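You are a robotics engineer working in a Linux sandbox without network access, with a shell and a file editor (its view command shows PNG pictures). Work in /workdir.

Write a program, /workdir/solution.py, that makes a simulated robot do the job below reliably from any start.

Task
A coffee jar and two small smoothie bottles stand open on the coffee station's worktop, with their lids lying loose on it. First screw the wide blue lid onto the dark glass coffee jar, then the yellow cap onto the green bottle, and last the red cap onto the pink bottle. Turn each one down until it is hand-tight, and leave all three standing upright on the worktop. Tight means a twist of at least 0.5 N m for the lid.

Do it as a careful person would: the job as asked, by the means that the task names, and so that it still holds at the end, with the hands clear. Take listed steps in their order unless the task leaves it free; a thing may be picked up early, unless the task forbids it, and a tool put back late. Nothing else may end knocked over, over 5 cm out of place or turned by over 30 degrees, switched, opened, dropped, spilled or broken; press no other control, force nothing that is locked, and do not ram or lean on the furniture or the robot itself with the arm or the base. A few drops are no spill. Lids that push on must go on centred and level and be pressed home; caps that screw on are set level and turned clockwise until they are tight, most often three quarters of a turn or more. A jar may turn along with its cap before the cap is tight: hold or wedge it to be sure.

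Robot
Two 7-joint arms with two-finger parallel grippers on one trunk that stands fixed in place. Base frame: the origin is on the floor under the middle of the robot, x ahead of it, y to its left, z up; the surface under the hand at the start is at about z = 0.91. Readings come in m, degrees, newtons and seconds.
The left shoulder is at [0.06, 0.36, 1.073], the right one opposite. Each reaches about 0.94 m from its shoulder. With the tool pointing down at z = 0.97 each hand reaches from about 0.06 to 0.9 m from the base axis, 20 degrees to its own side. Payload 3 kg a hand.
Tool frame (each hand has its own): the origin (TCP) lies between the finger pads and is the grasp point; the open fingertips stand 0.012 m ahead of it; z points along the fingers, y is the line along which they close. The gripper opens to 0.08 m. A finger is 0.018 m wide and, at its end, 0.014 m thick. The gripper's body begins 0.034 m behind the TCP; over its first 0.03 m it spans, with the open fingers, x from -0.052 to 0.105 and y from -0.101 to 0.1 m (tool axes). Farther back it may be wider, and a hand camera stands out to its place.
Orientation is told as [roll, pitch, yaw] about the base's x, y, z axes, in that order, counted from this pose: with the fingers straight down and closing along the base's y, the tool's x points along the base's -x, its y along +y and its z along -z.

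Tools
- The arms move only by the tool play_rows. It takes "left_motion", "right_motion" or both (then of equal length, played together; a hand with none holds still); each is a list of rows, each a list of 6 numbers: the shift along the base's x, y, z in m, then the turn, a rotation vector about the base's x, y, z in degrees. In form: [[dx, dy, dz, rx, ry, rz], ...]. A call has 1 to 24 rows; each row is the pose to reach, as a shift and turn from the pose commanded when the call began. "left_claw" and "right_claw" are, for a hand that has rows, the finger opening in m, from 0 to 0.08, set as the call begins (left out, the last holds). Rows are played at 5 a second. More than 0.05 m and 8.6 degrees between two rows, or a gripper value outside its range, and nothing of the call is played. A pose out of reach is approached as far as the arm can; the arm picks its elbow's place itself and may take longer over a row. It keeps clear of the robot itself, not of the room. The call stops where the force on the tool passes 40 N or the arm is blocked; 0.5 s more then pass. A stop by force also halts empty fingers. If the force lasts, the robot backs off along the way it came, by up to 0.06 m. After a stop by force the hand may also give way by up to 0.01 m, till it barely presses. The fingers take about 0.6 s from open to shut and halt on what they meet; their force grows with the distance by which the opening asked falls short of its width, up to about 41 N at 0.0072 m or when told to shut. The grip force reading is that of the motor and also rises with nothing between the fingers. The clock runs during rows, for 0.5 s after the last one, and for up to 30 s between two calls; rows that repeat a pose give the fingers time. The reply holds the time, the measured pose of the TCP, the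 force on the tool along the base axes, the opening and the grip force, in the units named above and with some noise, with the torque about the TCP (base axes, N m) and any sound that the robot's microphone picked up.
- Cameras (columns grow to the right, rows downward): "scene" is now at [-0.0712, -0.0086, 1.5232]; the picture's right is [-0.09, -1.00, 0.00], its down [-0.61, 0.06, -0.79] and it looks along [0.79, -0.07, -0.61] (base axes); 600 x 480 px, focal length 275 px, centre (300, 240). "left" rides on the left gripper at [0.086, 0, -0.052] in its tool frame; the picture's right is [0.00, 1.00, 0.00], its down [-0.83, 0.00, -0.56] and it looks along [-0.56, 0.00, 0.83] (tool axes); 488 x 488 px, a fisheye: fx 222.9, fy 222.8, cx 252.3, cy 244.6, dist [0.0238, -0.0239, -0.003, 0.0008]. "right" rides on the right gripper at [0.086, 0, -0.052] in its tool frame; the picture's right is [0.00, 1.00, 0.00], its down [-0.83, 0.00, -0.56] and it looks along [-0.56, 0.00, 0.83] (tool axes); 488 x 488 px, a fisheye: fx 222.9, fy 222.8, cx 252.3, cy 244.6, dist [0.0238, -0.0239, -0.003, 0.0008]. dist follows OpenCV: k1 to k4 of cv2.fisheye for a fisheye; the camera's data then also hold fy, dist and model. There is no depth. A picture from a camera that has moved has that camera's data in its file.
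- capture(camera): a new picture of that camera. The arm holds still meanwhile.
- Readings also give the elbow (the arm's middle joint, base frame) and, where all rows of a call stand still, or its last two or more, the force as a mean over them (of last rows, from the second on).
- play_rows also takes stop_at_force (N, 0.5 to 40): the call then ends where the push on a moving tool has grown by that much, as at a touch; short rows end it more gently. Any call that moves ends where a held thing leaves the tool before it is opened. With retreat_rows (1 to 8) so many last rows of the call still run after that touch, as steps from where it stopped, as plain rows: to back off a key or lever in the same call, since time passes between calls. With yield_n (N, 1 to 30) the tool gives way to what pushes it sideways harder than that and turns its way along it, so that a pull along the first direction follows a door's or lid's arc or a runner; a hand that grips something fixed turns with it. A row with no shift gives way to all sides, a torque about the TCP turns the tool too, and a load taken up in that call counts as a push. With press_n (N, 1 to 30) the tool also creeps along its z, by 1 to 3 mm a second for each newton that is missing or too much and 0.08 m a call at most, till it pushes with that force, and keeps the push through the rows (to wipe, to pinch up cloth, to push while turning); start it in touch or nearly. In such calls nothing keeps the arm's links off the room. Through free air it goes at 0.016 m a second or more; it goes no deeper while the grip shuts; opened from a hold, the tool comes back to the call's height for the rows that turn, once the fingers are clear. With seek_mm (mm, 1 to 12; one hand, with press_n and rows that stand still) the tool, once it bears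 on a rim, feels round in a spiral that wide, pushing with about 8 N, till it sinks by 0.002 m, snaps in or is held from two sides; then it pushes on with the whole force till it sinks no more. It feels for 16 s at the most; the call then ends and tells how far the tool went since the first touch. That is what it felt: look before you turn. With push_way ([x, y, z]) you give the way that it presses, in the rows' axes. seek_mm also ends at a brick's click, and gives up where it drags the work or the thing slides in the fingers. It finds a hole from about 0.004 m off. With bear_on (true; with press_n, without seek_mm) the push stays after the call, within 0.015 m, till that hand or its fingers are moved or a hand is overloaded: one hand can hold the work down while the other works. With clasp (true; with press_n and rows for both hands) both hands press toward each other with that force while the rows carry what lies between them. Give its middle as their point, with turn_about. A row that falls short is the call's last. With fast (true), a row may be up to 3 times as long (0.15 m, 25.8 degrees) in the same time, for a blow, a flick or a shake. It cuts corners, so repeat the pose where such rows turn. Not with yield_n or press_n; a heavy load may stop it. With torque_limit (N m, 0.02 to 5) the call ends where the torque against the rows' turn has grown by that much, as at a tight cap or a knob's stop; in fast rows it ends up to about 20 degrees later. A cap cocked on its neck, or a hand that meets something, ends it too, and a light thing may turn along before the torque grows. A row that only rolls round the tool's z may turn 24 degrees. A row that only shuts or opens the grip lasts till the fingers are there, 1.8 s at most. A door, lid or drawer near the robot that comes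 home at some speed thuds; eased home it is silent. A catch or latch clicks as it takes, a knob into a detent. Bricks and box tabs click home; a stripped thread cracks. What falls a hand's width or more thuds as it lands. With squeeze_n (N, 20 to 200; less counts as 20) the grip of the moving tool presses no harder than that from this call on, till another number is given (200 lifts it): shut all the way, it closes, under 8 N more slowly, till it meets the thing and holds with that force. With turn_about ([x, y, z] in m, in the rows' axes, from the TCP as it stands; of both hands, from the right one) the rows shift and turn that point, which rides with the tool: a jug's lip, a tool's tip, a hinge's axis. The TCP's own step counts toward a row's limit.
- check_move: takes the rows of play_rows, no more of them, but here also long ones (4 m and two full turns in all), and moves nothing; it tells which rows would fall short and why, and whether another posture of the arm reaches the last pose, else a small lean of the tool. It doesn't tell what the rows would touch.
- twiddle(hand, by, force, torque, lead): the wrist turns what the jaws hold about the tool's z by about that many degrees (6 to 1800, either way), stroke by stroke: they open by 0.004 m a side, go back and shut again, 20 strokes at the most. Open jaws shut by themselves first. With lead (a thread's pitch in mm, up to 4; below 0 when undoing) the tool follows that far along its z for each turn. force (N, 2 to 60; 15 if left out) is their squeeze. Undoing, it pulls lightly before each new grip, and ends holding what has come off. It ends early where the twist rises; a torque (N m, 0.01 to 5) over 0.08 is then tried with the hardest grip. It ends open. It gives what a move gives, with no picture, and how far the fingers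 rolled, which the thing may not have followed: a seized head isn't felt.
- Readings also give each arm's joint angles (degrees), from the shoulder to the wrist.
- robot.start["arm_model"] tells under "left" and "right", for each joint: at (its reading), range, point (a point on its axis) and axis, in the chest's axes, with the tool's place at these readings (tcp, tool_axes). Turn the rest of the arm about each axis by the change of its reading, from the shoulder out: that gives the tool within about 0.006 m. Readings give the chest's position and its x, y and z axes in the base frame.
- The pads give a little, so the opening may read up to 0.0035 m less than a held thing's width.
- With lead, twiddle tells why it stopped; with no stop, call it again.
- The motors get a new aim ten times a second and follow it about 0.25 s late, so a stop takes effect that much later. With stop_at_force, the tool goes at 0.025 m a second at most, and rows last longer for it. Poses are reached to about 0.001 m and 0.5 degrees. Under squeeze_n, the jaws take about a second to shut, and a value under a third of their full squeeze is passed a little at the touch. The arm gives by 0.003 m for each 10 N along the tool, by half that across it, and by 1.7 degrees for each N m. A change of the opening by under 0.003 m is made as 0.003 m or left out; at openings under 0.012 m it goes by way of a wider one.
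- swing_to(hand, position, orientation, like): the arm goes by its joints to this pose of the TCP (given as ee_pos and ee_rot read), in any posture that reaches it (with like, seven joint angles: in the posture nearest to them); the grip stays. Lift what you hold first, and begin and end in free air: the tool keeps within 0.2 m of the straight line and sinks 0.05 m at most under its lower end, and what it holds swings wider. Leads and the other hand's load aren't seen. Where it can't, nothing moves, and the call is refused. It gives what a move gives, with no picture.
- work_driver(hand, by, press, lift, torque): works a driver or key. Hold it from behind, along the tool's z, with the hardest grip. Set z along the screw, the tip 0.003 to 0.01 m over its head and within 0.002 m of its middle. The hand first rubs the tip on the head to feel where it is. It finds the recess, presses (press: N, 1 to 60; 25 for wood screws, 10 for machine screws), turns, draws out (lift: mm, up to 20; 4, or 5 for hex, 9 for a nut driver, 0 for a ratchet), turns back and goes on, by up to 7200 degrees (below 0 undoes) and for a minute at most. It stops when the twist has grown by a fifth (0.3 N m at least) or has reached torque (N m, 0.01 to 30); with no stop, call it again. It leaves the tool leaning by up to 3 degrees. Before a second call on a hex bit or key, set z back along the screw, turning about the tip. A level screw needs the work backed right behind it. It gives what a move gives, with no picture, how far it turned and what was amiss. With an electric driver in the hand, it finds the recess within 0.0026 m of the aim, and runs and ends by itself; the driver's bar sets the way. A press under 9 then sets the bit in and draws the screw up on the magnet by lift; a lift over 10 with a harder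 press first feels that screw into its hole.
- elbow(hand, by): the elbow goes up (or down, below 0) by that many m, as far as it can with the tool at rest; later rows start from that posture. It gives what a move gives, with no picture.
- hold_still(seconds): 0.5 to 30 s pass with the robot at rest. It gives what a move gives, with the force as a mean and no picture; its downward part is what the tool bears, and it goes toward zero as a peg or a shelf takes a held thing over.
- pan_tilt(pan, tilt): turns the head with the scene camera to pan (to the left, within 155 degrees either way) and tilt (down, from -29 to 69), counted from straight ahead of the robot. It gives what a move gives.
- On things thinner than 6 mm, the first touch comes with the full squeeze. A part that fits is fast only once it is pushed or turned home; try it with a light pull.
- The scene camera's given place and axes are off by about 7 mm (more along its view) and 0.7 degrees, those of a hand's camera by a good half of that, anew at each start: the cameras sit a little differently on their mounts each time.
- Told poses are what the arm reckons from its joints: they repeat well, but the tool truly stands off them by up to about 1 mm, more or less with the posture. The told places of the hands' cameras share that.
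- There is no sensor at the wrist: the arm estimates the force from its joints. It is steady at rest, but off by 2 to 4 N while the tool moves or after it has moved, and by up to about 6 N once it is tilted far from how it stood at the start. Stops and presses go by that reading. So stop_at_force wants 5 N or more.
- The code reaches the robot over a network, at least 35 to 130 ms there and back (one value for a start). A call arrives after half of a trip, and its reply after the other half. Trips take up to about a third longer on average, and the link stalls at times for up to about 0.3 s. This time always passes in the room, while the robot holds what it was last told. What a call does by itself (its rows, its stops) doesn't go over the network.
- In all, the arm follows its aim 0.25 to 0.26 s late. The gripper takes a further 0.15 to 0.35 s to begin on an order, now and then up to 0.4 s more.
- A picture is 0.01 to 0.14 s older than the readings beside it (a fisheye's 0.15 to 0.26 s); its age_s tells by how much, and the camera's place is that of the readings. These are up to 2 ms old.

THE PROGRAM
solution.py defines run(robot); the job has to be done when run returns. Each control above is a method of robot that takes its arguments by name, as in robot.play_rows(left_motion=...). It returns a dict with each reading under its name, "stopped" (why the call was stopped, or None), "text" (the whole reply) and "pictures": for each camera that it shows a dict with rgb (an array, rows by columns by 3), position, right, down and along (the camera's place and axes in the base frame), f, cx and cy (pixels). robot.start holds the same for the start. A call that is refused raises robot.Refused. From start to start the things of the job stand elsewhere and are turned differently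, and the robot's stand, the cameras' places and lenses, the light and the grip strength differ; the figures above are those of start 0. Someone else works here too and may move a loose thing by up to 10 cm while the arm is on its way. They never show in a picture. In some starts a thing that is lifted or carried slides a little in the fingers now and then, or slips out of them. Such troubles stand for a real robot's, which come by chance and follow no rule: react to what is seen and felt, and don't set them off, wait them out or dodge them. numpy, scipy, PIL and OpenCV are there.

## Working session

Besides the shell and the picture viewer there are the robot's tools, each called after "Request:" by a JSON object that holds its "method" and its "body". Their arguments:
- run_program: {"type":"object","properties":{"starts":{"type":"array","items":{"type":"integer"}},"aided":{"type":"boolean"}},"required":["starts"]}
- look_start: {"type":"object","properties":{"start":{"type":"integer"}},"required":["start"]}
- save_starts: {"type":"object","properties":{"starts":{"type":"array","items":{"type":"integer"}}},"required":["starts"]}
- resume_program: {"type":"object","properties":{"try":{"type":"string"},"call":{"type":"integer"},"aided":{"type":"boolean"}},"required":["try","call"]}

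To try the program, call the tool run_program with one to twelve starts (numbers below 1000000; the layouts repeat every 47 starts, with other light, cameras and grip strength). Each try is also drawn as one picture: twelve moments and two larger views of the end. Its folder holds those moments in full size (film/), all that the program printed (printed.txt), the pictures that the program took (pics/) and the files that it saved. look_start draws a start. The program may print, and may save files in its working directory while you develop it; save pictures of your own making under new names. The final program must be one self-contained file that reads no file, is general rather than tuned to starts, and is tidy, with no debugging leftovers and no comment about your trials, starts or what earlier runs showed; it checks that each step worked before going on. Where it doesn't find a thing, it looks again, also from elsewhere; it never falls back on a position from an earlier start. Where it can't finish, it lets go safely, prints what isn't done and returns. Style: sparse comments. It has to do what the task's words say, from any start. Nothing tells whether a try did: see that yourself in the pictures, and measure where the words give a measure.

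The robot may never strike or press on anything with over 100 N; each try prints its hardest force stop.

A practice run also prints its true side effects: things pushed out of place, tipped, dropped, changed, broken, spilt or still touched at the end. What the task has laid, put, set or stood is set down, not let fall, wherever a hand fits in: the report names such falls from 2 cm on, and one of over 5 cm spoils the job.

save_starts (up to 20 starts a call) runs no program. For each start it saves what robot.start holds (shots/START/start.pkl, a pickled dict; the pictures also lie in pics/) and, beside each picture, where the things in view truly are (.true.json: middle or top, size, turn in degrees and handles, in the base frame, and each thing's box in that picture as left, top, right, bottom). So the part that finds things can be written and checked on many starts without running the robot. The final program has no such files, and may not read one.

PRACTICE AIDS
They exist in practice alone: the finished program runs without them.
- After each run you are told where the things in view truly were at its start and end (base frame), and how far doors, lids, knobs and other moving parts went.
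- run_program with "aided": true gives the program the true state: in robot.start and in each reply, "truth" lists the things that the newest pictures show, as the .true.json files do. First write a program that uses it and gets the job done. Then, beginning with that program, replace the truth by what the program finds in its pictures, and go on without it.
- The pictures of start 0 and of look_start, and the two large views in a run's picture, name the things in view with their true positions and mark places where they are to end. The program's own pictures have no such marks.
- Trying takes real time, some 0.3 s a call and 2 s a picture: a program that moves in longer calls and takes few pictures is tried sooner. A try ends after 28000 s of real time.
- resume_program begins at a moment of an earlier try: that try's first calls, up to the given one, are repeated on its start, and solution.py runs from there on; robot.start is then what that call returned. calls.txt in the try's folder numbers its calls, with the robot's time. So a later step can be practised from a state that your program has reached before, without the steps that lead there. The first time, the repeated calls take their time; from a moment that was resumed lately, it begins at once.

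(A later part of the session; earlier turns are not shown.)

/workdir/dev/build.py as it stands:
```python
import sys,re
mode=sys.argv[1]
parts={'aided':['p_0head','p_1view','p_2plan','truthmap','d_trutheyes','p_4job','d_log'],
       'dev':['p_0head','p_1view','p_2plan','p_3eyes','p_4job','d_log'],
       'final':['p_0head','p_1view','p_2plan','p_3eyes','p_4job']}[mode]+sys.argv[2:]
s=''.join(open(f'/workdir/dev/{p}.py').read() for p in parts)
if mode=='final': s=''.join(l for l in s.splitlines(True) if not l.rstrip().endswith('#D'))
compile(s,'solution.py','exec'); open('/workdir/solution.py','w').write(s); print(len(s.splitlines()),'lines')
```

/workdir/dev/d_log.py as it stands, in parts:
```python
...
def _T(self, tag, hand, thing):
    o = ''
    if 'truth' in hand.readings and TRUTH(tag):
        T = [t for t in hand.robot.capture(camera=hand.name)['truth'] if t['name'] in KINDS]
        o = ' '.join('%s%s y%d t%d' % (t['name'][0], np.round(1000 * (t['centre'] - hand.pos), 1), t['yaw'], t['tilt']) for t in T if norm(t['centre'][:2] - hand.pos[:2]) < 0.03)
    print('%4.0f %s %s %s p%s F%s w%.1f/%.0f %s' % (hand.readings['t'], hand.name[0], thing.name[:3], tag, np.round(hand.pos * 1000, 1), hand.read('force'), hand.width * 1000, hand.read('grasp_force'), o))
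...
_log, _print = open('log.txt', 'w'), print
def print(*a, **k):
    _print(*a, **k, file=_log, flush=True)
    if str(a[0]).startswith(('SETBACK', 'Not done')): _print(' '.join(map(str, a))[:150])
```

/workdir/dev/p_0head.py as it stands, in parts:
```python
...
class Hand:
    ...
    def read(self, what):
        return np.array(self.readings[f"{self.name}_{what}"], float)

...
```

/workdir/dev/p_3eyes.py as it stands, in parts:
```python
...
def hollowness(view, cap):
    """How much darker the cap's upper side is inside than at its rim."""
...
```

```bash
cd /workdir; cat dev/p_4job.py
```

```text
HOLDING_POSTURE = (25, 10, 22, 130, -125, 65, -30)
RESTING_POSTURE = (30, -10, 10, 110, 0, 80, 0)
LIGHT, HARD = 22, 200
TWIST = 0.8
PITCH = 0.0045
STROKE = 45
# A cap in the hand, and the place and grip with which it can be laid down
Load = namedtuple("Load", "cap xy rot")


def yaw_and_lean(rot):
    return np.degrees([np.arctan2(-rot[0, 1], rot[1, 1]), np.arccos(min(1, -rot[2, 2]))])


def resting(hand):
    return above([0.45, 0.45 * hand.side], 0.34)


def facing(hand, roll):
    """Fingers level, pointing to the other hand's side."""
    return turn([0, roll, 0]) @ turn([-90 * hand.side, 0, 0]) @ TOOL_DOWN


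def ensure(hand, stopped):
    if stopped:
        raise Setback(f"the {hand.name} hand was stopped: {stopped}")


class Job:
    def __init__(self, robot):
        readings = dict(robot.start)
        self.hands = [Hand(robot, readings, name) for name in SIDE]
        self.vessels = [Vessel("coffee jar", JARS, DARK, Cap("blue lid", LID, BLUE)),
                        Vessel("green bottle", BOTTLES, GREEN, Cap("yellow cap", CAP, YELLOW)),
                        Vessel("pink bottle", BOTTLES, PINK, Cap("red cap", CAP, RED))]
        self.eyes = Eyes(robot, self.hands, self.vessels)

    def planner(self):
        return Planner(self.hands, standing(self.vessels), self.eyes.hull, self.eyes.edge)

    def other(self, hand):
        return self.hands[hand is self.hands[0]]

    def travel(self, hand, xy, rot, claw=None, height=None):
        """Takes the hand over everything to above xy, along the front of the worktop."""
        goal, front = above(xy, height or travel_height(rot)), self.eyes.edge + 0.13
        leave = above(hand.pos[:2], max(travel_height(hand.rot), hand.pos[2] - TOP))
        ends = [np.r_[min(point[0], front), point[1:]] if norm(xy - leave[:2]) > 0.03 else point for point in (leave, goal)]
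        poses = [(leave, hand.rot)]
        for point, angles in zip(np.linspace(*ends, 5), np.linspace(yaw_and_lean(hand.rot), yaw_and_lean(rot), 5)):
            attitude = downward(*angles)
            poses.append((above(point[:2], max(point[2] - TOP, travel_height(attitude))), attitude))
        ensure(hand, hand.follow([*poses, (goal, rot)], claw=claw))

    def park(self, hand):
        if norm(hand.pos - resting(hand)) > 0.02:
            self.travel(hand, resting(hand)[:2], TOOL_DOWN, OPEN, resting(hand)[2] - TOP)

    def take(self, hand, thing, rot):
        """Grips the thing from above, where it is seen to be."""
        self.park(self.other(hand))
        self.travel(hand, thing.xy, rot, wide(thing.shape))
        height = grip_height(thing.shape, rot)
        thing.xy = self.eyes.confirm(hand, thing)
        if isinstance(thing, Cap):
            if hand.feel(above(thing.xy, 0.06), rot, force=9):
                raise Setback(f"something is in the way over the {thing.name}")
            thing.xy = self.eyes.confirm(hand, thing)
        self.reach_round(hand, thing, above(thing.xy, height), rot)
        self.grasp(hand, thing, thing.shape.width, LIGHT if isinstance(thing, Cap) else HARD)
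        self.T("took", hand, thing) #D

    @staticmethod
    def reach_round(hand, thing, place, rot):
        """Lowers the open fingers gently to their place."""
        if hand.pos[2] > place[2] + 0.025:
            hand.feel(place + 0.02 * UP, rot)
        hand.feel(place, rot, step=0.004)
        if hand.pos[2] > place[2] + 0.004:
            raise Setback(f"the fingers did not get down round the {thing.name}")
        hand.settle(place, rot)

    @staticmethod
    def grasp(hand, thing, width, squeeze):
        if abs(hand.grip(0, squeeze_n=squeeze) - width) > 0.004:
            print("   width", hand.width) #D
            raise Setback(f"the {thing.name} is not well between the fingers")

    def carry(self, carry):
        """Moves a thing just clear of the worktop, so that a slip does no harm; ends early if it drags."""
        thing, hand, rot, path = carry
        self.take(hand, thing, rot)
        thing.xy, height, rest = hand.pos[:2], hand.pos[2] - TOP, hand.read("mean force")[2]
        hand.go(above(thing.xy, height + LIFT), rot)
        for xy in path[:1:-2][::-1]:
            stopped = hand.feel(above(xy, height + LIFT), rot, force=10)
            self.L("%.1f" % (hand.read("force")[2] - rest)) #D
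            if stopped or isinstance(thing, Vessel) and hand.read("force")[2] > rest:
                self.T("carried DRAG " + str(stopped)[:90], hand, thing) #D
                hand.go(above(thing.xy, height + LIFT), rot, step=0.004)
                break
            thing.xy = xy
        hand.feel(above(thing.xy, height - 0.0005), rot, step=0.002)
        hand.grip(wide(thing.shape))
        self.T("carried", hand, thing) #D

    def arrange(self, vessel):
        """Brings the vessel to a place where both hands have room; returns the plan for that place."""
        for _ in range(40):
            plan, first = self.planner().next_step(vessel)
            if first is None and len(plan.carry.path) < 3:
                return plan
            self.carry(first or plan.carry)
        raise Setback(f"the {vessel.name} does not get to a clear place")

    def lay_down(self, hand):
        """Lays the cap in the hand on the worktop."""
        cap, xy, rot = hand.load
        self.travel(hand, xy, rot)
        if not hand.feel(above(xy, 0.045), rot, force=9):
            hand.feel(above(xy, cap.shape.grip - 0.001), rot, step=0.003)
        cap.xy, hand.load = xy, None
        hand.grip(wide(cap.shape))

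    def take_off(self, vessel):
        """Takes a cap that sits loose, and maybe askew, off its vessel."""
        cap, hand = vessel.cap, max(self.hands, key=lambda hand: hand.side * vessel.xy[1])
        self.park(self.other(hand))
        self.travel(hand, vessel.xy, TOOL_DOWN, OPEN)
        self.reach_round(hand, cap, above(vessel.xy, vessel.kind.open.tiers[-1][1] + 0.009), TOOL_DOWN)
        self.grasp(hand, cap, cap.shape.width + 0.001, LIGHT)
        hand.load = Load(cap, self.planner().resting_place(hand, cap), TOOL_DOWN)
        vessel.shape = vessel.kind.open
        hand.go(above(vessel.xy, 0.23), step=0.005)
        self.lay_down(hand)

    def turn_over(self, giver):
        """Passes the cap in the hand to the other one, which lays it down the other way up."""
        cap, taker, across = giver.load.cap, self.other(giver), np.array([0, giver.side, 0])
        load = Load(cap, self.planner().resting_place(taker, cap), TOOL_DOWN)
        meeting = above([self.eyes.edge + 0.06, 0], 0.3)
        place, rot = meeting - (2 * cap.shape.grip - cap.height) * across, facing(taker, 90)
        self.travel(giver, (meeting + 0.1 * across)[:2], TOOL_DOWN, height=0.3)
        try:
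            ensure(giver, giver.go(meeting, facing(giver, 0)))
            giver.settle(meeting, facing(giver, 0))
            ensure(taker, taker.follow([(place - 0.2 * across, TOOL_DOWN), (place - 0.05 * across, rot)], claw=OPEN))
            ensure(taker, taker.feel(place, rot, force=9))
            taker.settle(place, rot)
            self.grasp(taker, cap, cap.shape.width, LIGHT)
            giver.load, taker.load = None, load
        finally:
            for hand in (giver, taker) if taker.load else (taker, giver):
                away = np.array([0, 0.06 * hand.side, 0])
                if not hand.load:
                    hand.grip(OPEN)
                hand.follow([(hand.pos + away, hand.rot), (hand.pos + 2 * away, TOOL_DOWN)])
                if not hand.load:
                    self.park(hand)
        self.lay_down(taker)

    def seat(self, hand, vessel, rim):
        """Tries the likeliest places over the rim, till the cap in the hand sinks onto the thread."""
        sink, offsets = vessel.kind.sink, square(0.005, 0.0002)[:, :2]
        chance = prior = np.exp(-0.5 * norm(offsets / [0.0013, 0.001]) ** 2)
        hand.feel(above(vessel.xy, rim + 0.01), TOOL_DOWN, force=6)
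        for hop in range(36):
            xy, over = vessel.xy + offsets[chance.argmax()], max(rim, hand.pos[2] - TOP) + (0.008 if hop == 1 else 0.0025)
            hand.go(above(hand.pos[:2], over), TOOL_DOWN)
            hand.settle(above(xy, over), TOOL_DOWN)
            touched = hand.gripping and hand.feel(above(xy, rim - sink - 0.005), TOOL_DOWN, step=0.0015, force=6)
            height = hand.pos[2] - TOP
            self.T("hop %s %.1f" % ((hand.pos[:2] - vessel.xy) * 1000, 1000 * (height - rim)), hand, vessel) #D
            if not (touched and hand.gripping):
                break
            if height < rim - 0.6 * sink:
                return
            if height > rim + 0.002:
                rim, chance = height, prior
            chance = chance * (1 - 0.97 * np.exp(-(norm(vessel.xy + offsets - hand.pos[:2]) / 0.001) ** 4))
        raise Setback(f"the {vessel.cap.name} did not go onto the {vessel.name}")

    def set_on(self, hand, vessel, rot):
        """Fetches the cap and sets it on the vessel's thread."""
        cap = vessel.cap
        self.take(hand, cap, rot)
        hand.load, rim = Load(cap, cap.xy, rot), vessel.height + hand.pos[2] - TOP
        if cap.upside_down:
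            self.turn_over(hand)
            raise Setback(f"the {cap.name} lay upside down")
        self.travel(hand, vessel.xy, TOOL_DOWN)
        self.eyes.confirm(hand, vessel)
        self.T("over", hand, cap) #D
        self.seat(hand, vessel, rim)
        vessel.shape, hand.load = vessel.kind.shut, None
        hand.grip(wide(cap.shape))
        self.T("laid", hand, vessel) #D

    def hold(self, hand, vessel):
        """Grips the vessel from the front."""
        rot, front = level(0), np.array([self.eyes.edge - 0.06, vessel.xy[1]])
        place = above(vessel.xy - [vessel.kind.back, 0], HOLD_HEIGHT)
        ensure(hand, hand.swing(above(front, 0.3), rot, HOLDING_POSTURE) or hand.go(above(front, 0.18), rot, claw=OPEN))
        self.eyes.confirm(hand, vessel)
        ensure(hand, hand.follow([(above(front, 0.09), rot), (above(front, HOLD_HEIGHT + 0.002), rot)])
               or hand.feel(place - [0.06, 0, -0.002], rot, force=9))
        hand.settle(place - [0.06, 0, 0], rot)
        ensure(hand, hand.feel(place, rot, step=0.004, force=8))
        hand.settle(place, rot)
        self.grasp(hand, vessel, vessel.kind.waist, HARD)
        self.T("holds", hand, vessel) #D

    def let_go(self, hand):
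        """Takes the holding hand back and up."""
        hand.grip(OPEN)
        front = np.array([self.eyes.edge - 0.06, hand.pos[1]])
        ensure(hand, hand.feel(np.r_[front, hand.pos[2] + 0.001], level(0), force=10) or hand.go(above(front, 0.18), level(0)))

    def stroke(self, turner, holder, vessel):
        """Turns the cap on by a quarter turn at most; returns the twist that the holding hand felt at the end."""
        cap, rest, twist, angle, firm = vessel.cap, holder.read("ft_torque")[2], 0, 0, 0
        turner.play([[0, 0, -0.0008, 0, 0, 0]])
        while twist < TWIST and firm < 24 and angle < 2 * STROKE + (10 if firm else 0):
            step = 9 if twist < 0.2 else 3
            ensure(turner, turner.play([[0, 0, -PITCH * part / 360, 0, 0, -part] for part in (step / 2, step)]))
            twist = rest - holder.read("ft_torque")[2]
            angle, firm = angle + step, firm + step if twist > 0.6 else 0
            vessel.turned += step
            self.L("%d:%.2f" % (vessel.turned, twist)) #D
        loaded = holder.read("ft_torque")[2]
        turner.grip(wide(cap.shape))
        self.T("stroke drop %.2f" % (holder.read("ft_torque")[2] - loaded), turner, cap) #D
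        return holder.read("ft_torque")[2] - loaded

    def tighten(self, turner, holder, vessel):
        """Turns the cap stroke by stroke till it is tight."""
        cap, height = vessel.cap, vessel.shape.grip + 0.003
        self.travel(turner, vessel.xy, downward(STROKE), wide(cap.shape))
        self.reach_round(turner, cap, above(vessel.xy, height), downward(STROKE))
        while vessel.turned < 720:
            turner.settle(above(vessel.xy, height - PITCH * min(vessel.turned, 360) / 360), downward(STROKE))
            self.grasp(turner, cap, cap.shape.width, HARD)
            if self.stroke(turner, holder, vessel) > 0.6:
                break
        self.T("tight %.0f" % vessel.turned, turner, cap) #D
        if vessel.turned <= 2 * STROKE + 10:
            self.grasp(turner, cap, cap.shape.width, HARD)
            turner.go(turner.pos, downward(STROKE))
        vessel.tight = 2 * STROKE + 10 < vessel.turned < 720
        if not vessel.tight:
            vessel.turned = 0
            raise Setback(f"the {cap.name} does not run on its thread")

    def close(self, vessel):
        if vessel.capped and vessel.turned < 2 * STROKE:
            self.take_off(vessel)
        plan = self.arrange(vessel)
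        turner, holder = plan.turner, plan.holder
        self.park(holder)
        self.travel(turner, vessel.xy, downward(STROKE * turner.side), OPEN)
        vessel.xy = self.eyes.confirm(turner, vessel)
        self.eyes.pinpoint(turner, vessel)
        self.T("pinpoint %s" % (1000 * vessel.xy).round(1), turner, vessel) #D
        if not vessel.capped:
            self.set_on(turner, vessel, downward(plan.yaw))
        self.park(turner)
        self.hold(holder, vessel)
        self.tighten(turner, holder, vessel)
        self.park(turner)
        self.let_go(holder)
        self.eyes.confirm(holder, vessel)
        self.withdraw()

    def withdraw(self):
        """Lays down or lets go what the hands have and takes them to their resting places, the upper one first."""
        for hand in sorted(self.hands, key=lambda hand: hand.rot[2, 2]):
            if hand.rot[2, 2] > -0.5:
                if hand.pos[2] < TOP + 0.15:
                    self.let_go(hand)
                hand.go(above(hand.pos[:2], 0.3), level(0))
                ensure(hand, hand.swing(resting(hand), TOOL_DOWN, RESTING_POSTURE))
            elif hand.load and hand.gripping:
                self.lay_down(hand)
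            elif hand.claw == 0:
                hand.grip(min(OPEN, hand.width + 0.02))
            hand.load = None
            self.park(hand)

    def left(self):
        return [vessel for vessel in self.vessels if not vessel.tight]


def run(robot):
    job, known, setbacks = Job(robot), False, 0
    while (job.left() or not known) and setbacks < 8:
        try:
            if not known:
                job.withdraw()
                job.eyes.survey()
                known = True
            else:
                job.close(job.left()[0])
        except (Setback, robot.Refused) as setback:
            print("SETBACK", setback)
            known, setbacks = False, setbacks + 1
    if job.left():
        job.withdraw()
        print("Not done:", ", ".join(f"the {vessel.cap.name} on the {vessel.name}" for vessel in job.left()))
```

```bash
cd /workdir; cat dev/p_3eyes.py
```

```text
# x, y to the hand's own side, height, yaw to its own side, lean
SURVEY = ((0.64, 0.33, 0.32, -70, 0), (0.69, 0.17, 0.30, -100, 0), (0.66, 0.07, 0.28, 25, 0),
          (0.50, 0.06, 0.29, 0, 15), (0.54, 0.26, 0.33, -10, -20))
SURVEY_SHIFTS = ((0, 0), (-0.03, 0.04), (-0.02, -0.04))
RUN = 8


def ramp(values, low, high):
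    return np.clip((values - low) / (high - low), 0, 1).astype(np.float32)


def disc(outer, inner=-1.0):
    distance = STEP * np.hypot(*np.indices((41, 41)) - 20)
    kernel = np.float32((distance <= outer) & (distance > inner))
    return kernel / kernel.sum()


def square(reach, step):
    line = np.arange(-reach, reach + step / 2, step)
    return np.array(list(itertools.product(line, line, [0])))


def contour(view, thing):
    """Points a pixel apart on the thing's outline as the view sees it, and the way outward at each."""
    heights = np.linspace(0, thing.height, 60)
    radii = np.interp(heights, *np.transpose(thing.shape.profile))
    scale = 1 / (1 - heights / (view.eye[2] - TOP))
    middles, ways = (thing.xy - view.eye[:2]) * scale[:, None], unit(np.arange(0, 360, 2))
    shadows = middles[:, None] + (radii * scale)[:, None, None] * ways
    rim = (radii * scale - norm(shadows[:, :, None] - middles)).max(axis=-1) < 1e-5
    i, j = np.array(np.nonzero(rim))[:, np.argsort(np.arctan2(*(shadows[rim] - middles[30]).T))]
    points = above(thing.xy + radii[i, None] * ways[j], heights[i])
    length = np.cumsum(np.minimum(norm(np.diff(np.column_stack(view.pixels(points)), axis=0)), 3))
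    even = np.searchsorted(length, np.arange(max(1, length[-1] // RUN) * RUN))
    return points[even], np.c_[ways[j[even]], 0 * even]


def unhidden(view, others):
    return view.clear * np.prod([1 - view.cover(contour(view, other)[0]) for other in others], axis=0, dtype=np.float32)


def nearer(view, thing, others):
    return [other for other in others if norm(other.xy - view.eye[:2]) < norm(thing.xy - view.eye[:2])]


def outline_evidence(view, thing, shifts, others):
    """How well the picture shows the thing's outline, for each shift of the thing."""
    def project(points):
        return np.stack(view.pixels(points), axis=-1)

    def at(image, pixels):
        return pick(image, pixels[..., 0], pixels[..., 1])

    points, ways = contour(view, thing)
    base, pixels = project(points), project(points + shifts[:, None])
    along, outward = project(points + 0.001 * np.cross(ways, UP)) - base, project(points + 0.001 * ways) - base
    along /= norm(along)[:, None]
    across = along[:, ::-1] * [1, -1]
    millimetre = across * (np.sign((outward * across).sum(axis=1)) * norm(outward))[:, None]
    counts = at(cv2.erode(unhidden(view, nearer(view, thing, others)), np.ones((9, 9))), base[None])[0] > 0.99
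    colour, grey = np.log(blur(view.rgb, 0.8) + 12), np.log(blur(view.rgb.mean(axis=2), 0.8) + 10)

    # a step in colour, steady along the outline
    steps = (at(colour, pixels + across) - at(colour, pixels - across)).reshape(len(shifts), -1, RUN, 3).mean(axis=2)
    strength = np.hypot(steps.mean(axis=2), 2 * norm(steps - steps.mean(axis=2, keepdims=True)))
    score = np.repeat(np.sqrt(strength + 0.05), RUN, axis=1)
    # lines that run with the outline, on it and just inside
    gx, gy = cv2.Sobel(grey, -1, 1, 0) / 8, cv2.Sobel(grey, -1, 0, 1) / 8
    lines = np.dstack([gx * gx - gy * gy, 2 * gx * gy]) / (gx * gx + gy * gy + 9e-4)[..., None]
    doubled = np.c_[across[:, 0] ** 2 - across[:, 1] ** 2, 2 * across[:, 0] * across[:, 1]]
    score += sum((at(lines, pixels - k * millimetre) * doubled).sum(axis=2) for k in range(4)) / 4
    # the worktop's speckle outside and none inside
    for k in (1, 2, 3, 4, 5, -1, -2, -3, -4, -5):
        beside = pixels + k * millimetre
        score += np.sign(k) * np.log(abs(at(grey, beside + 1.5 * along) - at(grey, beside - 1.5 * along)) + 0.04) / 5
    return (score * counts).sum(axis=1)


def refine(views, thing, others, reach):
    """Moves the thing, within that reach, to where its outline fits the views best."""
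    views = sorted(views, key=lambda view: norm(view.eye - above(thing.xy, thing.height)))[:8]
    for shifts in (square(reach, 0.0015), square(0.002, 0.0004)):
        score = sum(outline_evidence(view, thing, shifts, others) for view in views)
        thing.xy = thing.xy + shifts[np.argmax(score), :2]


def hollowness(view, cap):
    """How much darker the cap's upper side is inside than at its rim."""
    light = np.log(blur(view.rgb.max(axis=2), 0.7) + 5)
    radii = cap.radius - np.arange(0.001, 0.013, 0.0005)
    rings = view.sample(light, above(cap.xy + radii[:, None, None] * unit(np.arange(0, 360, 3)), cap.height))
    sectors = rings.reshape(len(radii), -1, 10).mean(axis=2)
    return np.median((np.maximum.accumulate(sectors) - sectors)[5:].max(axis=0))


class Chart:
    """The worktop as several views show it: its grain, its front edge and how high things on it may be."""

    def __init__(self, views):
        grains, valid = (np.array(part, np.float32) for part in zip(*[view.grain() for view in views]))
        weights = valid
        for _ in range(3):
            total, count = (grains * weights).sum(axis=0), weights.sum(axis=0)
            alike = valid * [likeness(grain, (total - grain * weight) / (count - weight + 0.2))
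                             for grain, weight in zip(grains, weights)]
            weights = np.clip((alike - 0.3) / 0.5, 0.02, 1) * valid
        self.grain = total / (count + 0.2)
        speckle = cv2.cornerMinEigenVal(self.grain, 11)
        speckled = speckle > 0.3 * np.median(speckle[count > 2])
        bare = [self.plain(view, fit) & speckled for view, fit in zip(views, alike)]
        self.known = np.any(bare, axis=0)
        middle = abs(GRID_Y[0]) < 0.3
        self.edge = np.median(GRID_X[np.argmax(blur(self.known, 3)[:, middle] > 0.5, axis=0), 0])
        self.heights = np.full(GRID_X.shape, 0.3, np.float32)
        for height in np.r_[LEVELS[:0:-1], 0.09, 0.05, 0]:
            free = sum(on_map(ground, view.eye[:2] + (GRID - view.eye[:2]) / (1 - height / (view.eye[2] - TOP)))
                       for view, ground in zip(views, bare)) > 0.5
            self.heights[free] = np.minimum(self.heights[free], height)
        self.heights = cv2.medianBlur(self.heights, 5)

    @staticmethod
    def plain(view, alike):
        """Where the view shows the bare worktop."""
        colour = np.log(blur(view.sample(view.rgb, above(GRID, 0)), 3) + 4)
        colour -= np.median(colour[alike >= min(0.75, alike.max())], axis=0)
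        light = colour.mean(axis=2, keepdims=True)
        return (alike > 0.6) & (norm(colour - light) < 0.2) & (light[..., 0] < 0.6)

    def tinted(self, view, tint):
        """How much each pixel has that colour."""
        points = above(GRID[self.known][None, ::20], 0)
        seen = view.sample(view.clear, points) > 0.99
        light = np.median(view.sample(blur(view.rgb, 3), points)[seen], axis=0).max()
        hue, saturation, value = cv2.split(cv2.cvtColor(blur(view.rgb, 1.0) + 2, cv2.COLOR_RGB2HSV))
        return (ramp(tint.spread - abs((hue - tint.hue + 180) % 360 - 180), -3, 3)
                * ramp(saturation - tint.saturation, -0.07, 0.07) * ramp(tint.brightness - value / light, -0.12, 0.12))

    def spot(self, views, thing, height, others):
        """Where the thing's colour best forms a disc at that height: (score, place)."""
        points, score, count = above(PLAN, height), 0, 1
        inside, around = disc(0.88 * thing.radius), disc(thing.radius + 0.02, thing.radius + 0.004)
        for view in views:
            counts = view.sample(unhidden(view, others), points) * (norm(points - view.eye) < 0.65)
            score += cv2.filter2D(counts * view.sample(self.tinted(view, thing.tint), points), -1, inside - 0.6 * around)
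            count += cv2.filter2D(counts, -1, inside)
        score = score / count * (PLAN[..., 0] > self.edge)
        if thing.tint is DARK:
            tall = np.float32(self.heights[::2, ::2] > 0.06)
            score *= 2.5 * np.clip(cv2.filter2D(tall, -1, disc(0.032) - disc(0.07, 0.05)), 0, 1)
        self.second = (score * (norm(PLAN - PLAN.reshape(-1, 2)[score.argmax()]) > 0.05)).max() #D
        return score.max(), PLAN.reshape(-1, 2)[score.argmax()]

    def shares(self, view, thing, others):
        """The shares of the thing's silhouette that have its colour, and that show the worktop instead."""
        inside = cv2.erode(view.cover(contour(view, thing)[0]), np.ones((5, 5))) * unhidden(view, nearer(view, thing, others))
        tint = thing.cap.tint if isinstance(thing, Vessel) and thing.capped else thing.tint
        grain, valid = view.grain()
        known = (view.sample(inside, above(GRID, 0)) > 0.99) & valid & self.known
        return ((inside * self.tinted(view, tint)).sum() / (inside.sum() + 1),
                (likeness(grain, self.grain)[known] > 0.6).sum() / (known.sum() + 200))

    def hull(self, things):
        """How high everything but the things may be."""
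        hull = self.heights.copy()
        for thing in things:
            hull[norm(GRID - thing.xy) < thing.radius + 0.012] = 0
        depth = GRID_X - self.edge
        hull = np.minimum(cv2.dilate(hull, np.ones((3, 3))), np.where(depth < 0.27, 0.11, 0.3))
        return np.where(depth < 0.004, 0.001, hull)


class Eyes:
    """Keeps the things' places and the map of the worktop up to date."""

    def __init__(self, robot, hands, vessels):
        self.robot, self.hands, self.vessels = robot, hands, vessels
        self.mounts = {hand: np.zeros(6) for hand in hands}
        self.first = [View(robot.start["pictures"][hand.name], self.mounts[hand], hand) for hand in hands]
        self.shifts = itertools.cycle(SURVEY_SHIFTS)
        self.chart, self.hull, self.edge = None, None, 0.5

    def look(self, hand):
        hand.readings.update(self.robot.hold_still(seconds=0.5))
        return View(self.robot.capture(camera=hand.name)["pictures"][hand.name], self.mounts[hand], hand)

    def survey(self):
        """Looks over the worktop with each hand in turn and finds all things anew."""
        views, self.first, shift = self.first, [], next(self.shifts)
        for hand in self.hands:
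            rest = hand.pos, hand.rot
            for x, y, height, yaw, lean in SURVEY:
                place = (np.array([x, y]) + shift) * [1, hand.side]
                if hand.go(above(place, height), downward(hand.side * yaw, lean), step=0.045):
                    raise Setback(f"the {hand.name} hand was stopped while it looked around")
                views.append(self.look(hand))
            hand.go(*rest, step=0.045)
        if self.chart is None:
            calibrate(views, list(self.mounts.values()))
        self.chart = Chart(views)
        self.edge, found = self.chart.edge, []
        for vessel in self.vessels[::-1]:
            capped = self.chart.spot(views, vessel.cap, vessel.kind.shut.tiers[-1][1], [])[0] > 0.45
            vessel.shape = vessel.kind.shut if capped else vessel.kind.open
            if not capped:
                vessel.turned, vessel.tight = 0, False
            self.find(views, vessel, vessel.cap if capped else vessel, vessel.height if capped else 0.075, found)
            found.append(vessel)
        for vessel in self.vessels:
            if not vessel.capped:
                self.find(views, vessel.cap, vessel.cap, vessel.cap.height, found)
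        self.hull = self.chart.hull(standing(self.vessels))

    def find(self, views, thing, mark, height, others):
        """Finds the thing by the colour of the mark, which shows at that height."""
        score, thing.xy = self.chart.spot(views, mark, height, others)
        self.L(thing, score) #D
        if score < 0.33:
            raise Setback(f"the {thing.name} is not in sight")
        refine(views, thing, others, 0.009 if isinstance(mark, Cap) else 0.024)

    def others(self, thing):
        return [other for other in standing(self.vessels) if other is not thing]

    def sighting(self, view, thing):
        """The thing as the view shows it, if that is near its known place."""
        seen = thing.at(thing.xy)
        refine([view], seen, self.others(thing), 0.036)
        colour, bare = self.chart.shares(view, seen, self.others(thing))
        self.L(thing, 'sight', 1000 * (seen.xy - thing.xy), colour, bare, isinstance(thing, Cap) and hollowness(view, seen)) #D
        if norm(seen.xy - thing.xy) < 0.012 and bare < 0.15 and colour > (0.5 if isinstance(thing, Cap) else 0.04):
            return seen
        return None

    def confirm(self, hand, thing):
        """Where the thing is, from one view or if need be a second; no vessel in sight may have gone."""
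        for rise in (0, 0.05):
            if rise:
                hand.go(hand.pos + rise * UP)
            view = self.look(hand)
            seen = self.sighting(view, thing)
            gone = [vessel for vessel in self.vessels if vessel is not thing and self.chart.shares(view, vessel, [])[1] > 0.3]
            if seen and not gone:
                if isinstance(thing, Cap) and view.eye[2] > TOP + 0.2:
                    thing.upside_down = hollowness(view, seen) > 0.09
                return seen.xy
        raise Setback(f"the {(gone + [thing])[0].name} is not where it was")

    def pinpoint(self, hand, vessel):
        """Fixes the vessel's place from three sides, with the hand over it."""
        views = []
        for yaw in hand.side * np.array([45, -30, -105]):
            hand.go(hand.pos, downward(yaw))
            views.append(self.look(hand))
        refine(views, vessel, self.others(vessel), 0.009)
```

```bash
cd /workdir; cat dev/p_1view.py dev/p_2plan.py
```

```text
CELL = 0.002
GRID_X, GRID_Y = np.meshgrid(np.arange(0.36, 1.1, CELL), np.arange(-0.6, 0.6, CELL), indexing="ij")
GRID = np.dstack([GRID_X, GRID_Y])
CORNER = GRID[0, 0]


def blur(image, sigma):
    return cv2.GaussianBlur(np.asarray(image, np.float32), (0, 0), sigma)


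def pick(image, column, row, outside=0.0):
    """Samples an image at fractional pixels, given in arrays of any shape."""
    flat = [np.asarray(a, np.float32).reshape(-1, a.shape[-1]) for a in (column, row)]
    values = cv2.remap(image, *flat, cv2.INTER_LINEAR, borderMode=cv2.BORDER_CONSTANT, borderValue=outside)
    return values.reshape(column.shape + image.shape[2:])


def on_map(layer, xy, outside=0.0):
    cells = (np.atleast_2d(xy) - CORNER) / CELL
    return pick(np.asarray(layer, np.float32), cells[..., 1], cells[..., 0], outside)


def likeness(a, b, sigma=3.0):
    """Local correlation of two grain images."""
    return blur(a * b, sigma) / np.sqrt((blur(a * a, sigma) + 4e-4) * (blur(b * b, sigma) + 4e-4))


class View:
    """A picture of a hand camera. The mount holds that camera's six corrections."""

    def __init__(self, picture, mount, hand):
        self.data, self.mount = picture, mount
        self.rgb = np.asarray(picture["rgb"], np.float32)
        self.told = np.array([picture["right"], picture["down"], picture["along"]], float)
        self.lens = np.array([picture["f"], picture["fy"]], float)
        self.centre = np.array([picture["cx"], picture["cy"]], float)
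        rows, columns = np.indices(self.rgb.shape[:2])
        self.clear = (np.hypot(columns - self.centre[0], rows - self.centre[1]) < 0.485 * len(rows)).astype(np.float32)
        palm = np.column_stack(self.pixels(hand.pos + [[0.036, y, -0.034] for y in np.linspace(-0.3, 0.3, 99)] @ hand.rot.T))
        self.clear[rows > np.interp(columns, *palm.T)] = 0
        inner = hand.width / 2 - 0.003
        for side in (1, -1):
            finger = spanned((-0.013, 0.013, inner, inner + 0.022, 0.015), (-0.016, 0.02, inner, inner + 0.05, -0.034))
            self.clear *= 1 - self.cover(hand.pos + finger * [1, side, 1] @ hand.rot.T)
        if hand.gripping:
            ring = (hand.width / 2 + 0.004) * unit(np.arange(0, 360, 20))
            self.clear *= 1 - self.cover(hand.pos + np.array([np.c_[ring, np.full(18, z)] for z in (-0.012, 0.022)]) @ hand.rot.T)

    def pose(self, mount=None):
        mount = self.mount if mount is None else mount
        return self.data["position"] + mount[3:] @ self.told, turn(mount[:3]) @ self.told

    @property
    def eye(self):
        return self.pose()[0]

    def bend(self, angle):
        return angle * np.polyval([*self.data["dist"][::-1], 1], angle * angle)

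    def pixels(self, points):
        eye, axes = self.pose()
        local = (points - eye) @ axes.T
        radius = np.hypot(local[..., 0], local[..., 1]) + 1e-9
        angle = np.arctan2(radius, local[..., 2])
        scale = np.where(angle < 1.4, self.bend(angle), angle) / radius
        return (self.centre[0] + self.lens[0] * scale * local[..., 0],
                self.centre[1] + self.lens[1] * scale * local[..., 1])

    def sample(self, image, points):
        return pick(image, *self.pixels(points))

    def cover(self, points):
        """The pixels of the convex body spanned by the points."""
        corners = np.round(np.column_stack(self.pixels(points.reshape(-1, 3)))).astype(np.int32)
        return cv2.fillConvexPoly(np.zeros(self.rgb.shape[:2], np.float32), cv2.convexHull(corners), 1.0)

    def grain(self):
        """The picture laid onto the worktop's plane: its fine texture, and where that counts."""
        points, height = above(GRID, 0), self.eye[2] - TOP
        columns, rows = self.pixels(points)
        grey = np.log(pick(blur(self.rgb.mean(axis=2), float(np.clip(0.16 / height, 0.5, 1.5))), columns, rows) + 8)
        valid = (pick(self.clear, columns, rows) > 0.99) & (norm(points - self.eye) ** 2 < 1.25 * height)
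        fine, coarse = (blur(grey * valid, sigma) / (blur(valid, sigma) + 1e-6) for sigma in (0.9, 2.8))
        return np.clip(fine - coarse, -0.1, 0.1) * valid, valid


def match_patches(a, b, search):
    """Map places of the patches of a, and where each is found in b."""
    half, pairs = 10, []
    both = cv2.erode((a[1] & b[1]).astype(np.uint8), np.ones((2 * half + 1,) * 2, np.uint8))
    edge = half + search
    for i in range(edge, len(both) - edge, 18):
        for j in edge + 18 * np.flatnonzero(both[i, edge:-edge:18]):
            patch = a[0][i - half:i + half + 1, j - half:j + half + 1]
            if cv2.cornerMinEigenVal(patch, 15)[half, half] < 1e-4:
                continue
            fit = cv2.matchTemplate(b[0][i - edge:i + edge + 1, j - edge:j + edge + 1], patch, cv2.TM_CCOEFF_NORMED)
            _, best, _, (v, u) = cv2.minMaxLoc(fit)
            if best > 0.7 and 0 < u < 2 * search and 0 < v < 2 * search:
                lines = fit[u - 1:u + 2, v], fit[u, v - 1:v + 2]
                fine = [0.5 * (low - high) / (low + high - 2 * mid - 1e-9) for low, mid, high in lines]
                pairs.append([GRID[i, j], GRID[i, j] + CELL * (np.array([u, v]) - search + fine)])
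    return np.array(pairs).reshape(-1, 2, 2)


def calibrate(views, mounts):
    """Corrects the two mounts in place so that all views agree on the worktop."""
    owners = [int(view.mount is mounts[1]) for view in views]
    for search, scale in ((10, 0.003), (3, 0.0008)):
        grains, rays, seen_by = [view.grain() for view in views], [], []
        for both in itertools.combinations(range(len(views)), 2):
            pairs = above(match_patches(grains[both[0]], grains[both[1]], search), 0)
            rays.append(np.stack([(pairs[:, k] - views[n].eye) @ views[n].pose()[1].T for k, n in enumerate(both)], axis=1))
            seen_by.append(np.tile(both, (len(pairs), 1)))
        rays, seen_by = np.concatenate(rays), np.concatenate(seen_by)
        if len(rays) < 100:
            raise Setback("the pictures show too little of the worktop")

        def misfit(x):
            poses = [view.pose(x.reshape(2, 6)[k]) for view, k in zip(views, owners)]
            eyes, axes = (np.array(part)[seen_by] for part in zip(*poses))
            ways = np.einsum("nki,nkij->nkj", rays, axes)
            hits = eyes[..., :2] + ways[..., :2] * ((TOP - eyes[..., 2]) / ways[..., 2])[..., None]
            return np.r_[(hits[:, 0] - hits[:, 1]).ravel() / scale, x / spread]

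        spread = np.tile(np.repeat([1, 0.01], 3), 2)
        mounts[0][:], mounts[1][:] = least_squares(misfit, np.ravel(mounts), loss="cauchy", x_scale=spread, max_nfev=25).x.reshape(2, 6)
    calibrate.res = misfit(np.ravel(mounts))[:-12] * scale #D


STEP = 2 * CELL
PLAN = GRID[::2, ::2]
LEVELS = np.array([0.002, 0.015, 0.026, 0.07, 0.11, 0.125, 0.152, 0.167, 0.2, 0.24])
SPAN = 52
LIFT = 0.006
Route = namedtuple("Route", "hand rot outline costs before")
Carry = namedtuple("Carry", "thing hand rot path")
Plan = namedtuple("Plan", "cost carry turner holder yaw sweeps")


def cell(xy):
    return tuple(np.clip(np.round((xy - CORNER) / STEP).astype(int), 0, np.array(PLAN.shape[:2]) - 1))


def halo(gap):
    """The price of coming that near to a thing."""
    return np.where(gap < 0.002, 30, 3 * np.clip(1 - (gap - 0.002) / 0.018, 0, 1) ** 2).astype(np.float32)


def spread(layer, kernel):
    return np.maximum(cv2.filter2D(layer, -1, kernel, borderType=cv2.BORDER_REPLICATE), 0)


def outline(parts):
    """For each level, the ground covered by what reaches down to it; the TCP is over the middle."""
    kernels = np.zeros((len(LEVELS), 2 * SPAN + 1, 2 * SPAN + 1), np.float32)
    for kernel, height in zip(kernels, LEVELS):
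        for points in parts:
            low = points[points[:, 2] < height + 0.005]
            if len(low):
                cv2.fillConvexPoly(kernel, cv2.convexHull(np.round(low[:, 1::-1] / STEP).astype(np.int32) + SPAN), 1.0)
    return kernels


def posed(rot, height, opening):
    return [points @ rot.T + UP * height for points in gripper(opening)]


def wide(shape):
    """The opening with which the fingers come down round a thing."""
    return min(OPEN, shape.width + 0.028)


def grip_height(shape, rot):
    return max(shape.grip, 0.0138 + 0.009 * norm(rot[:2, 2]))


def travel_height(rot):
    return 0.197 - min(points[:, 2].min() for points in posed(rot, 0, OPEN))


class Planner:
    """Chooses grips, places and paths from the things' places and a map of how high the rest may be."""

    def __init__(self, hands, things, hull, edge):
        self.hands, self.things, self.edge = hands, things, edge
        self.rest = np.array([blur(hull[::2, ::2] > below, 1.0) for below in np.r_[0, LEVELS[:-1]]])
        self.near = {thing: self.around(thing) for thing in things}
        self.holding = outline([points - [back, 0, 0] for points in posed(level(0), HOLD_HEIGHT, OPEN)
                                for back in (0.002, 0.06, 0.12)])
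        self.turning = outline([points for yaw in range(-90, 91, 15) for points in posed(downward(yaw), 0.146, OPEN)])

    @staticmethod
    def around(thing):
        distance = norm(PLAN - thing.xy)
        radii = [next((radius for radius, top in thing.shape.tiers if top > below), -1) for below in np.r_[0, LEVELS[:-1]]]
        return np.array([halo(distance - radius) for radius in radii])

    def layers(self, absent):
        return self.rest + sum(self.near[thing] for thing in self.things if thing not in absent)

    @staticmethod
    def risk(layers, kernels):
        return np.max([spread(layer, kernel) for layer, kernel in zip(layers, kernels) if kernel.any()], axis=0)

    @staticmethod
    def window(layers, xy):
        i, j = cell(xy)
        return np.pad(layers, ((0, 0), (SPAN, SPAN), (SPAN, SPAN)), "edge")[:, i:i + 2 * SPAN + 1, j:j + 2 * SPAN + 1]

    @staticmethod
    def in_way(thing, kernels, path):
        """For each place of the thing, its risk to an outline that moves along the path."""
        marks = np.zeros(PLAN.shape[:2], np.float32)
        marks[tuple(np.transpose([cell(xy) for xy in path]))] = 1
        distance = STEP * np.hypot(*np.indices((33, 33)) - 16)
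        swept = [spread(marks, kernels[np.searchsorted(LEVELS, top)][::-1, ::-1].copy()) > 0.5 for _, top in thing.shape.tiers]
        return np.max([spread(np.float32(ground), halo(distance - radius))
                       for ground, (radius, _) in zip(swept, thing.shape.tiers)], axis=0)

    @staticmethod
    def reaches(hand, xy, rot, height):
        slack = [hand.chain.slack(above(xy, z), rot) for z in (height, travel_height(rot))]
        return np.minimum(*slack) > 0.008

    def grips(self, hand, thing, layers, leans):
        """Grips from above, as (cost, yaw, lean, outline), best first."""
        window, found = self.window(layers, thing.xy), []
        for yaw, lean in itertools.product(-hand.side * np.arange(-60, 121, 15), leans):
            rot = downward(yaw, lean)
            height = grip_height(thing.shape, rot)
            if self.reaches(hand, thing.xy, rot, height):
                kernels = outline(posed(rot, height, wide(thing.shape)))
                cost = 3 * (window * kernels).sum(axis=(1, 2)).max() + 0.2 * lean + 0.03 * abs(yaw)
                found.append((cost, yaw, lean, kernels))
        return sorted(found, key=lambda grip: grip[0])

    def routes(self, thing, absent):
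        """The cost of carrying the thing to each place, for the best grips of both hands."""
        layers, found = self.layers([thing, *absent]), []
        disc = np.c_[thing.radius * unit(np.arange(0, 360, 10)), np.zeros(36)]
        for hand in self.hands:
            grips = self.grips(hand, thing, layers, (0, 10, 20, 30, 40) if thing.height > 0.1 else (0, 10, 20))
            upright = [grip for grip in grips if grip[2] < grips[0][2] or abs(grip[1] - grips[0][1]) > 40]
            for cost, yaw, lean, _ in grips[:1] + upright[:1]:
                rot = downward(yaw, lean)
                height = grip_height(thing.shape, rot)
                kernels = outline(posed(rot, height, wide(thing.shape)) + [disc])
                risk = self.risk(layers, kernels) + 1e4 * ~self.reaches(hand, PLAN, rot, height)
                costs, before = cheapest(risk, cell(thing.xy))
                found.append(Route(hand, rot, kernels, cost + costs + 3 * risk, before))
        return found

    @staticmethod
    def carry(thing, route, goal):
        path = [np.ravel_multi_index(goal, PLAN.shape[:2])]
        while route.before[path[-1]] >= 0:
            path.append(route.before[path[-1]])
        return Carry(thing, route.hand, route.rot, PLAN.reshape(-1, 2)[path[::-1]])

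    def work(self, vessel, cap, absent):
        """The best way to close the vessel if the absent things were not there."""
        layers, routes = self.layers([vessel, *absent]), self.routes(vessel, absent)
        if not routes:
            return Plan(np.inf, *[None] * 5)
        depth = PLAN[..., 0] - self.edge
        room = (3 * self.risk(layers[1:], self.holding[1:]) + 3 * self.risk(layers, self.turning)
                + 2e3 * np.clip(0.062 - depth, 0, None) + 1e4 * ((depth < 0.05) | (depth > 0.115)))
        fetch = np.min([route.costs for route in routes], axis=0)
        fetch[cell(vessel.xy)] = -20
        best = Plan(np.inf, *[None] * 5)
        for turner, holder in itertools.permutations(self.hands):
            able = (self.reaches(turner, PLAN, TOOL_DOWN, 0.15) & (holder.side * PLAN[..., 1] < 0.12)
                    & (holder.chain.slack(above(PLAN, HOLD_HEIGHT), level(0)) > 0.04))
            picks = self.grips(turner, cap, self.layers([vessel, cap, *absent]), [0])
            for cost, yaw, _, kernels in picks if cap in self.things and cap not in absent else [(0, 0, 0, 0 * self.turning)]:
                total = fetch + room + 1e4 * ~able + cost + 3 * self.in_way(vessel, kernels, [cap.xy])
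                spot = np.unravel_index(np.argmin(total), total.shape)
                if total[spot] < best.cost:
                    route = min(routes, key=lambda route: route.costs[spot])
                    carry = self.carry(vessel, route, spot)
                    sweeps = [(route.outline, carry.path), (self.holding, carry.path[-1:]),
                              (self.turning, carry.path[-1:]), (kernels, [cap.xy])]
                    best = Plan(total[spot], carry, turner, holder, yaw, sweeps)
        return best

    def clear_away(self, thing, plan, cap):
        """The cost and the carry that take the thing out of the plan's way."""
        depth = PLAN[..., 0] - self.edge
        price = 3 * sum(self.in_way(thing, kernels, path) for kernels, path in plan.sweeps) + 1e4 * (depth < 0.055)
        price += 400 * np.clip(0.16 - depth if thing.height > 0.1 else depth - 0.08, 0, None)
        for other in self.things:
            if other is not thing:
                price += 600 * np.clip(0.12 - norm(PLAN - other.xy), 0, None)
        if thing is cap:
            vessel, layers, picks = plan.carry.thing, self.layers([plan.carry.thing, cap]), []
            layers = layers + self.around(vessel.at(plan.carry.path[-1]))
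            for yaw in -plan.turner.side * np.arange(-45, 121, 45):
                picks.append(self.risk(layers, outline(posed(downward(yaw), cap.shape.grip, wide(cap.shape)))))
            price += 3 * np.min(picks, axis=0) + 1e4 * ~self.reaches(plan.turner, PLAN, TOOL_DOWN, cap.shape.grip)
        options = [(np.inf, None)]
        for route in self.routes(thing, []):
            total = route.costs + price
            spot = np.unravel_index(np.argmin(total), total.shape)
            options.append((total[spot], self.carry(thing, route, spot)))
        return min(options, key=lambda option: option[0])

    def resting_place(self, hand, cap):
        """A free place near the middle where the hand can lay the cap down."""
        depth = PLAN[..., 0] - self.edge
        risk = self.risk(self.layers([cap]), outline(posed(TOOL_DOWN, cap.shape.grip, OPEN)))
        price = 3 * risk + 20 * abs(PLAN[..., 1]) + 100 * abs(depth - 0.09)
        price += 1e4 * ((depth < 0.055) | ~self.reaches(hand, PLAN, TOOL_DOWN, cap.shape.grip))
        return PLAN.reshape(-1, 2)[price.argmin()]

    def put(self, thing, xy):
        thing.xy = xy
        self.near[thing] = self.around(thing)

    def make_room(self, plan, absent):
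        """The cost of the work once the absent things are cleared away, and the first of these carries."""
        vessel, places, total, carries = plan.carry.thing, [thing.xy for thing in absent], 0, []
        for _ in absent:
            left = [thing for thing in absent if thing not in [carry.thing for carry in carries]]
            cost, carry = min((self.clear_away(thing, plan, vessel.cap) for thing in left), key=lambda option: option[0])
            total += 150 + cost
            if carry:
                carries.append(carry)
                self.put(carry.thing, carry.path[-1])
        total += self.work(vessel, vessel.cap, []).cost
        for thing, xy in zip(absent, places):
            self.put(thing, xy)
        return total, carries[0] if carries else None

    def next_step(self, vessel):
        """A plan for closing the vessel, and the carry that must first make room for it, if any."""
        plan = self.work(vessel, vessel.cap, [])
        best = (plan.cost, plan, None)
        others = [thing for thing in self.things if thing is not vessel]
        for count in (1, 2):
            for absent in itertools.combinations(others, count):
                if best[0] < 200 * count:
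                    break
                plan = self.work(vessel, vessel.cap, absent)
                if plan.cost + 180 * count < best[0]:
                    cost, carry = self.make_room(plan, absent)
                    best = min(best, (cost, plan, carry), key=lambda option: option[0])
        print("   plan", vessel.name, round(best[0]), best[2] and (best[2].thing.name, best[2].path[-1].round(3))) #D
        if best[0] > 5000:
            raise Setback(f"no safe way to close the {vessel.name} was found")
        return best[1:]


def cheapest(risk, start):
    """Path costs from the start to every cell, and each cell's forerunner."""
    index = np.arange(risk.size).reshape(risk.shape)
    links = [(index[:-1], index[1:], 1), (index[:, :-1], index[:, 1:], 1),
             (index[:-1, :-1], index[1:, 1:], 1.414), (index[:-1, 1:], index[1:, :-1], 1.414)]
    a, b, length = (np.concatenate([np.broadcast_to(link[k], link[0].shape).ravel() for link in links]) for k in range(3))
    weights = length * (0.3 + 0.25 * (risk.ravel()[a] + risk.ravel()[b]))
    costs, before = dijkstra(sparse.csr_matrix((weights, (a, b)), (risk.size,) * 2), directed=False,
                             indices=index[start], return_predecessors=True)
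    return costs.reshape(risk.shape), before
```

```bash
cd /workdir; python - <<'E'
p='dev/p_3eyes.py'; s=open(p).read()
s=s.replace("isinstance(thing, Cap) and hollowness(view, seen)) #D","hollowness(view, seen) if isinstance(thing, Cap) else 0.0) #D")
open(p,'w').write(s)
p='dev/d_log.py'; s=open(p).read()
s=s.replace("T = [t for t in hand.robot.capture(camera=hand.name)['truth'] if","T = [t for t in hand.robot.capture(camera=hand.name).get('truth') or [] if")
s+='''_run = run
def run(robot):
    import traceback, time
    try:
        _run(robot)
    except Exception as e:
        tb = traceback.extract_tb(e.__traceback__)
        print(traceback.format_exc())
        _print('CRASH', repr(e)[:200], [(f.name, f.lineno) for f in tb][-5:])
'''
open(p,'w').write(s)
E
python dev/build.py dev; cat runs/025_start30/log.txt | head -30; cat dev/lk.py
```

```text
1230 lines
     eyes 9 pin [684 220] 0.64 second 0.17
     eyes 9 gre [656 80] 0.6 second 0.10
     eyes 9 cof [684 -104] 0.53 second 0.23
     eyes 9 blu [588 -168] 0.82 second 0.12
     eyes 9 yel [580 -40] 0.86 second 0.09
     eyes 9 red [580 148] 0.76 second 0.05
   plan coffee jar 239 ('green bottle', array([0.732, 0.036]))
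exec(open('/workdir/dev/vt.py').read())
for f in ('p_2plan','p_3eyes'): exec(open(f'/workdir/dev/{f}.py').read())
def looks(d):
    V=[]
    with open(d+'/looks.pkl','rb') as f:
        while True:
            try: v=pickle.load(f)
            except EOFError: break
            v['pic']['rgb']=cv2.imdecode(v['pic']['rgb'],1)
            w=View(v['pic'],v['mount'],FakeHand(v['rd'],v['cam'])); w.rd,w.truth,w.cam,w.things=v['rd'],v['truth'],v['cam'],v['things']; w.pos=np.array(v['rd'][v['cam']+'_ee_pos']); V.append(w)
    return V
def crop(v,p,half=60,sc=2):
    c=np.round(v.pixels(np.array(p))).astype(int); im=np.pad(v.rgb,((half,half),(half,half),(0,0)))
    return cv2.resize(gam(im[c[1]:c[1]+2*half,c[0]:c[0]+2*half]),None,fx=sc,fy=sc,interpolation=cv2.INTER_CUBIC)
```

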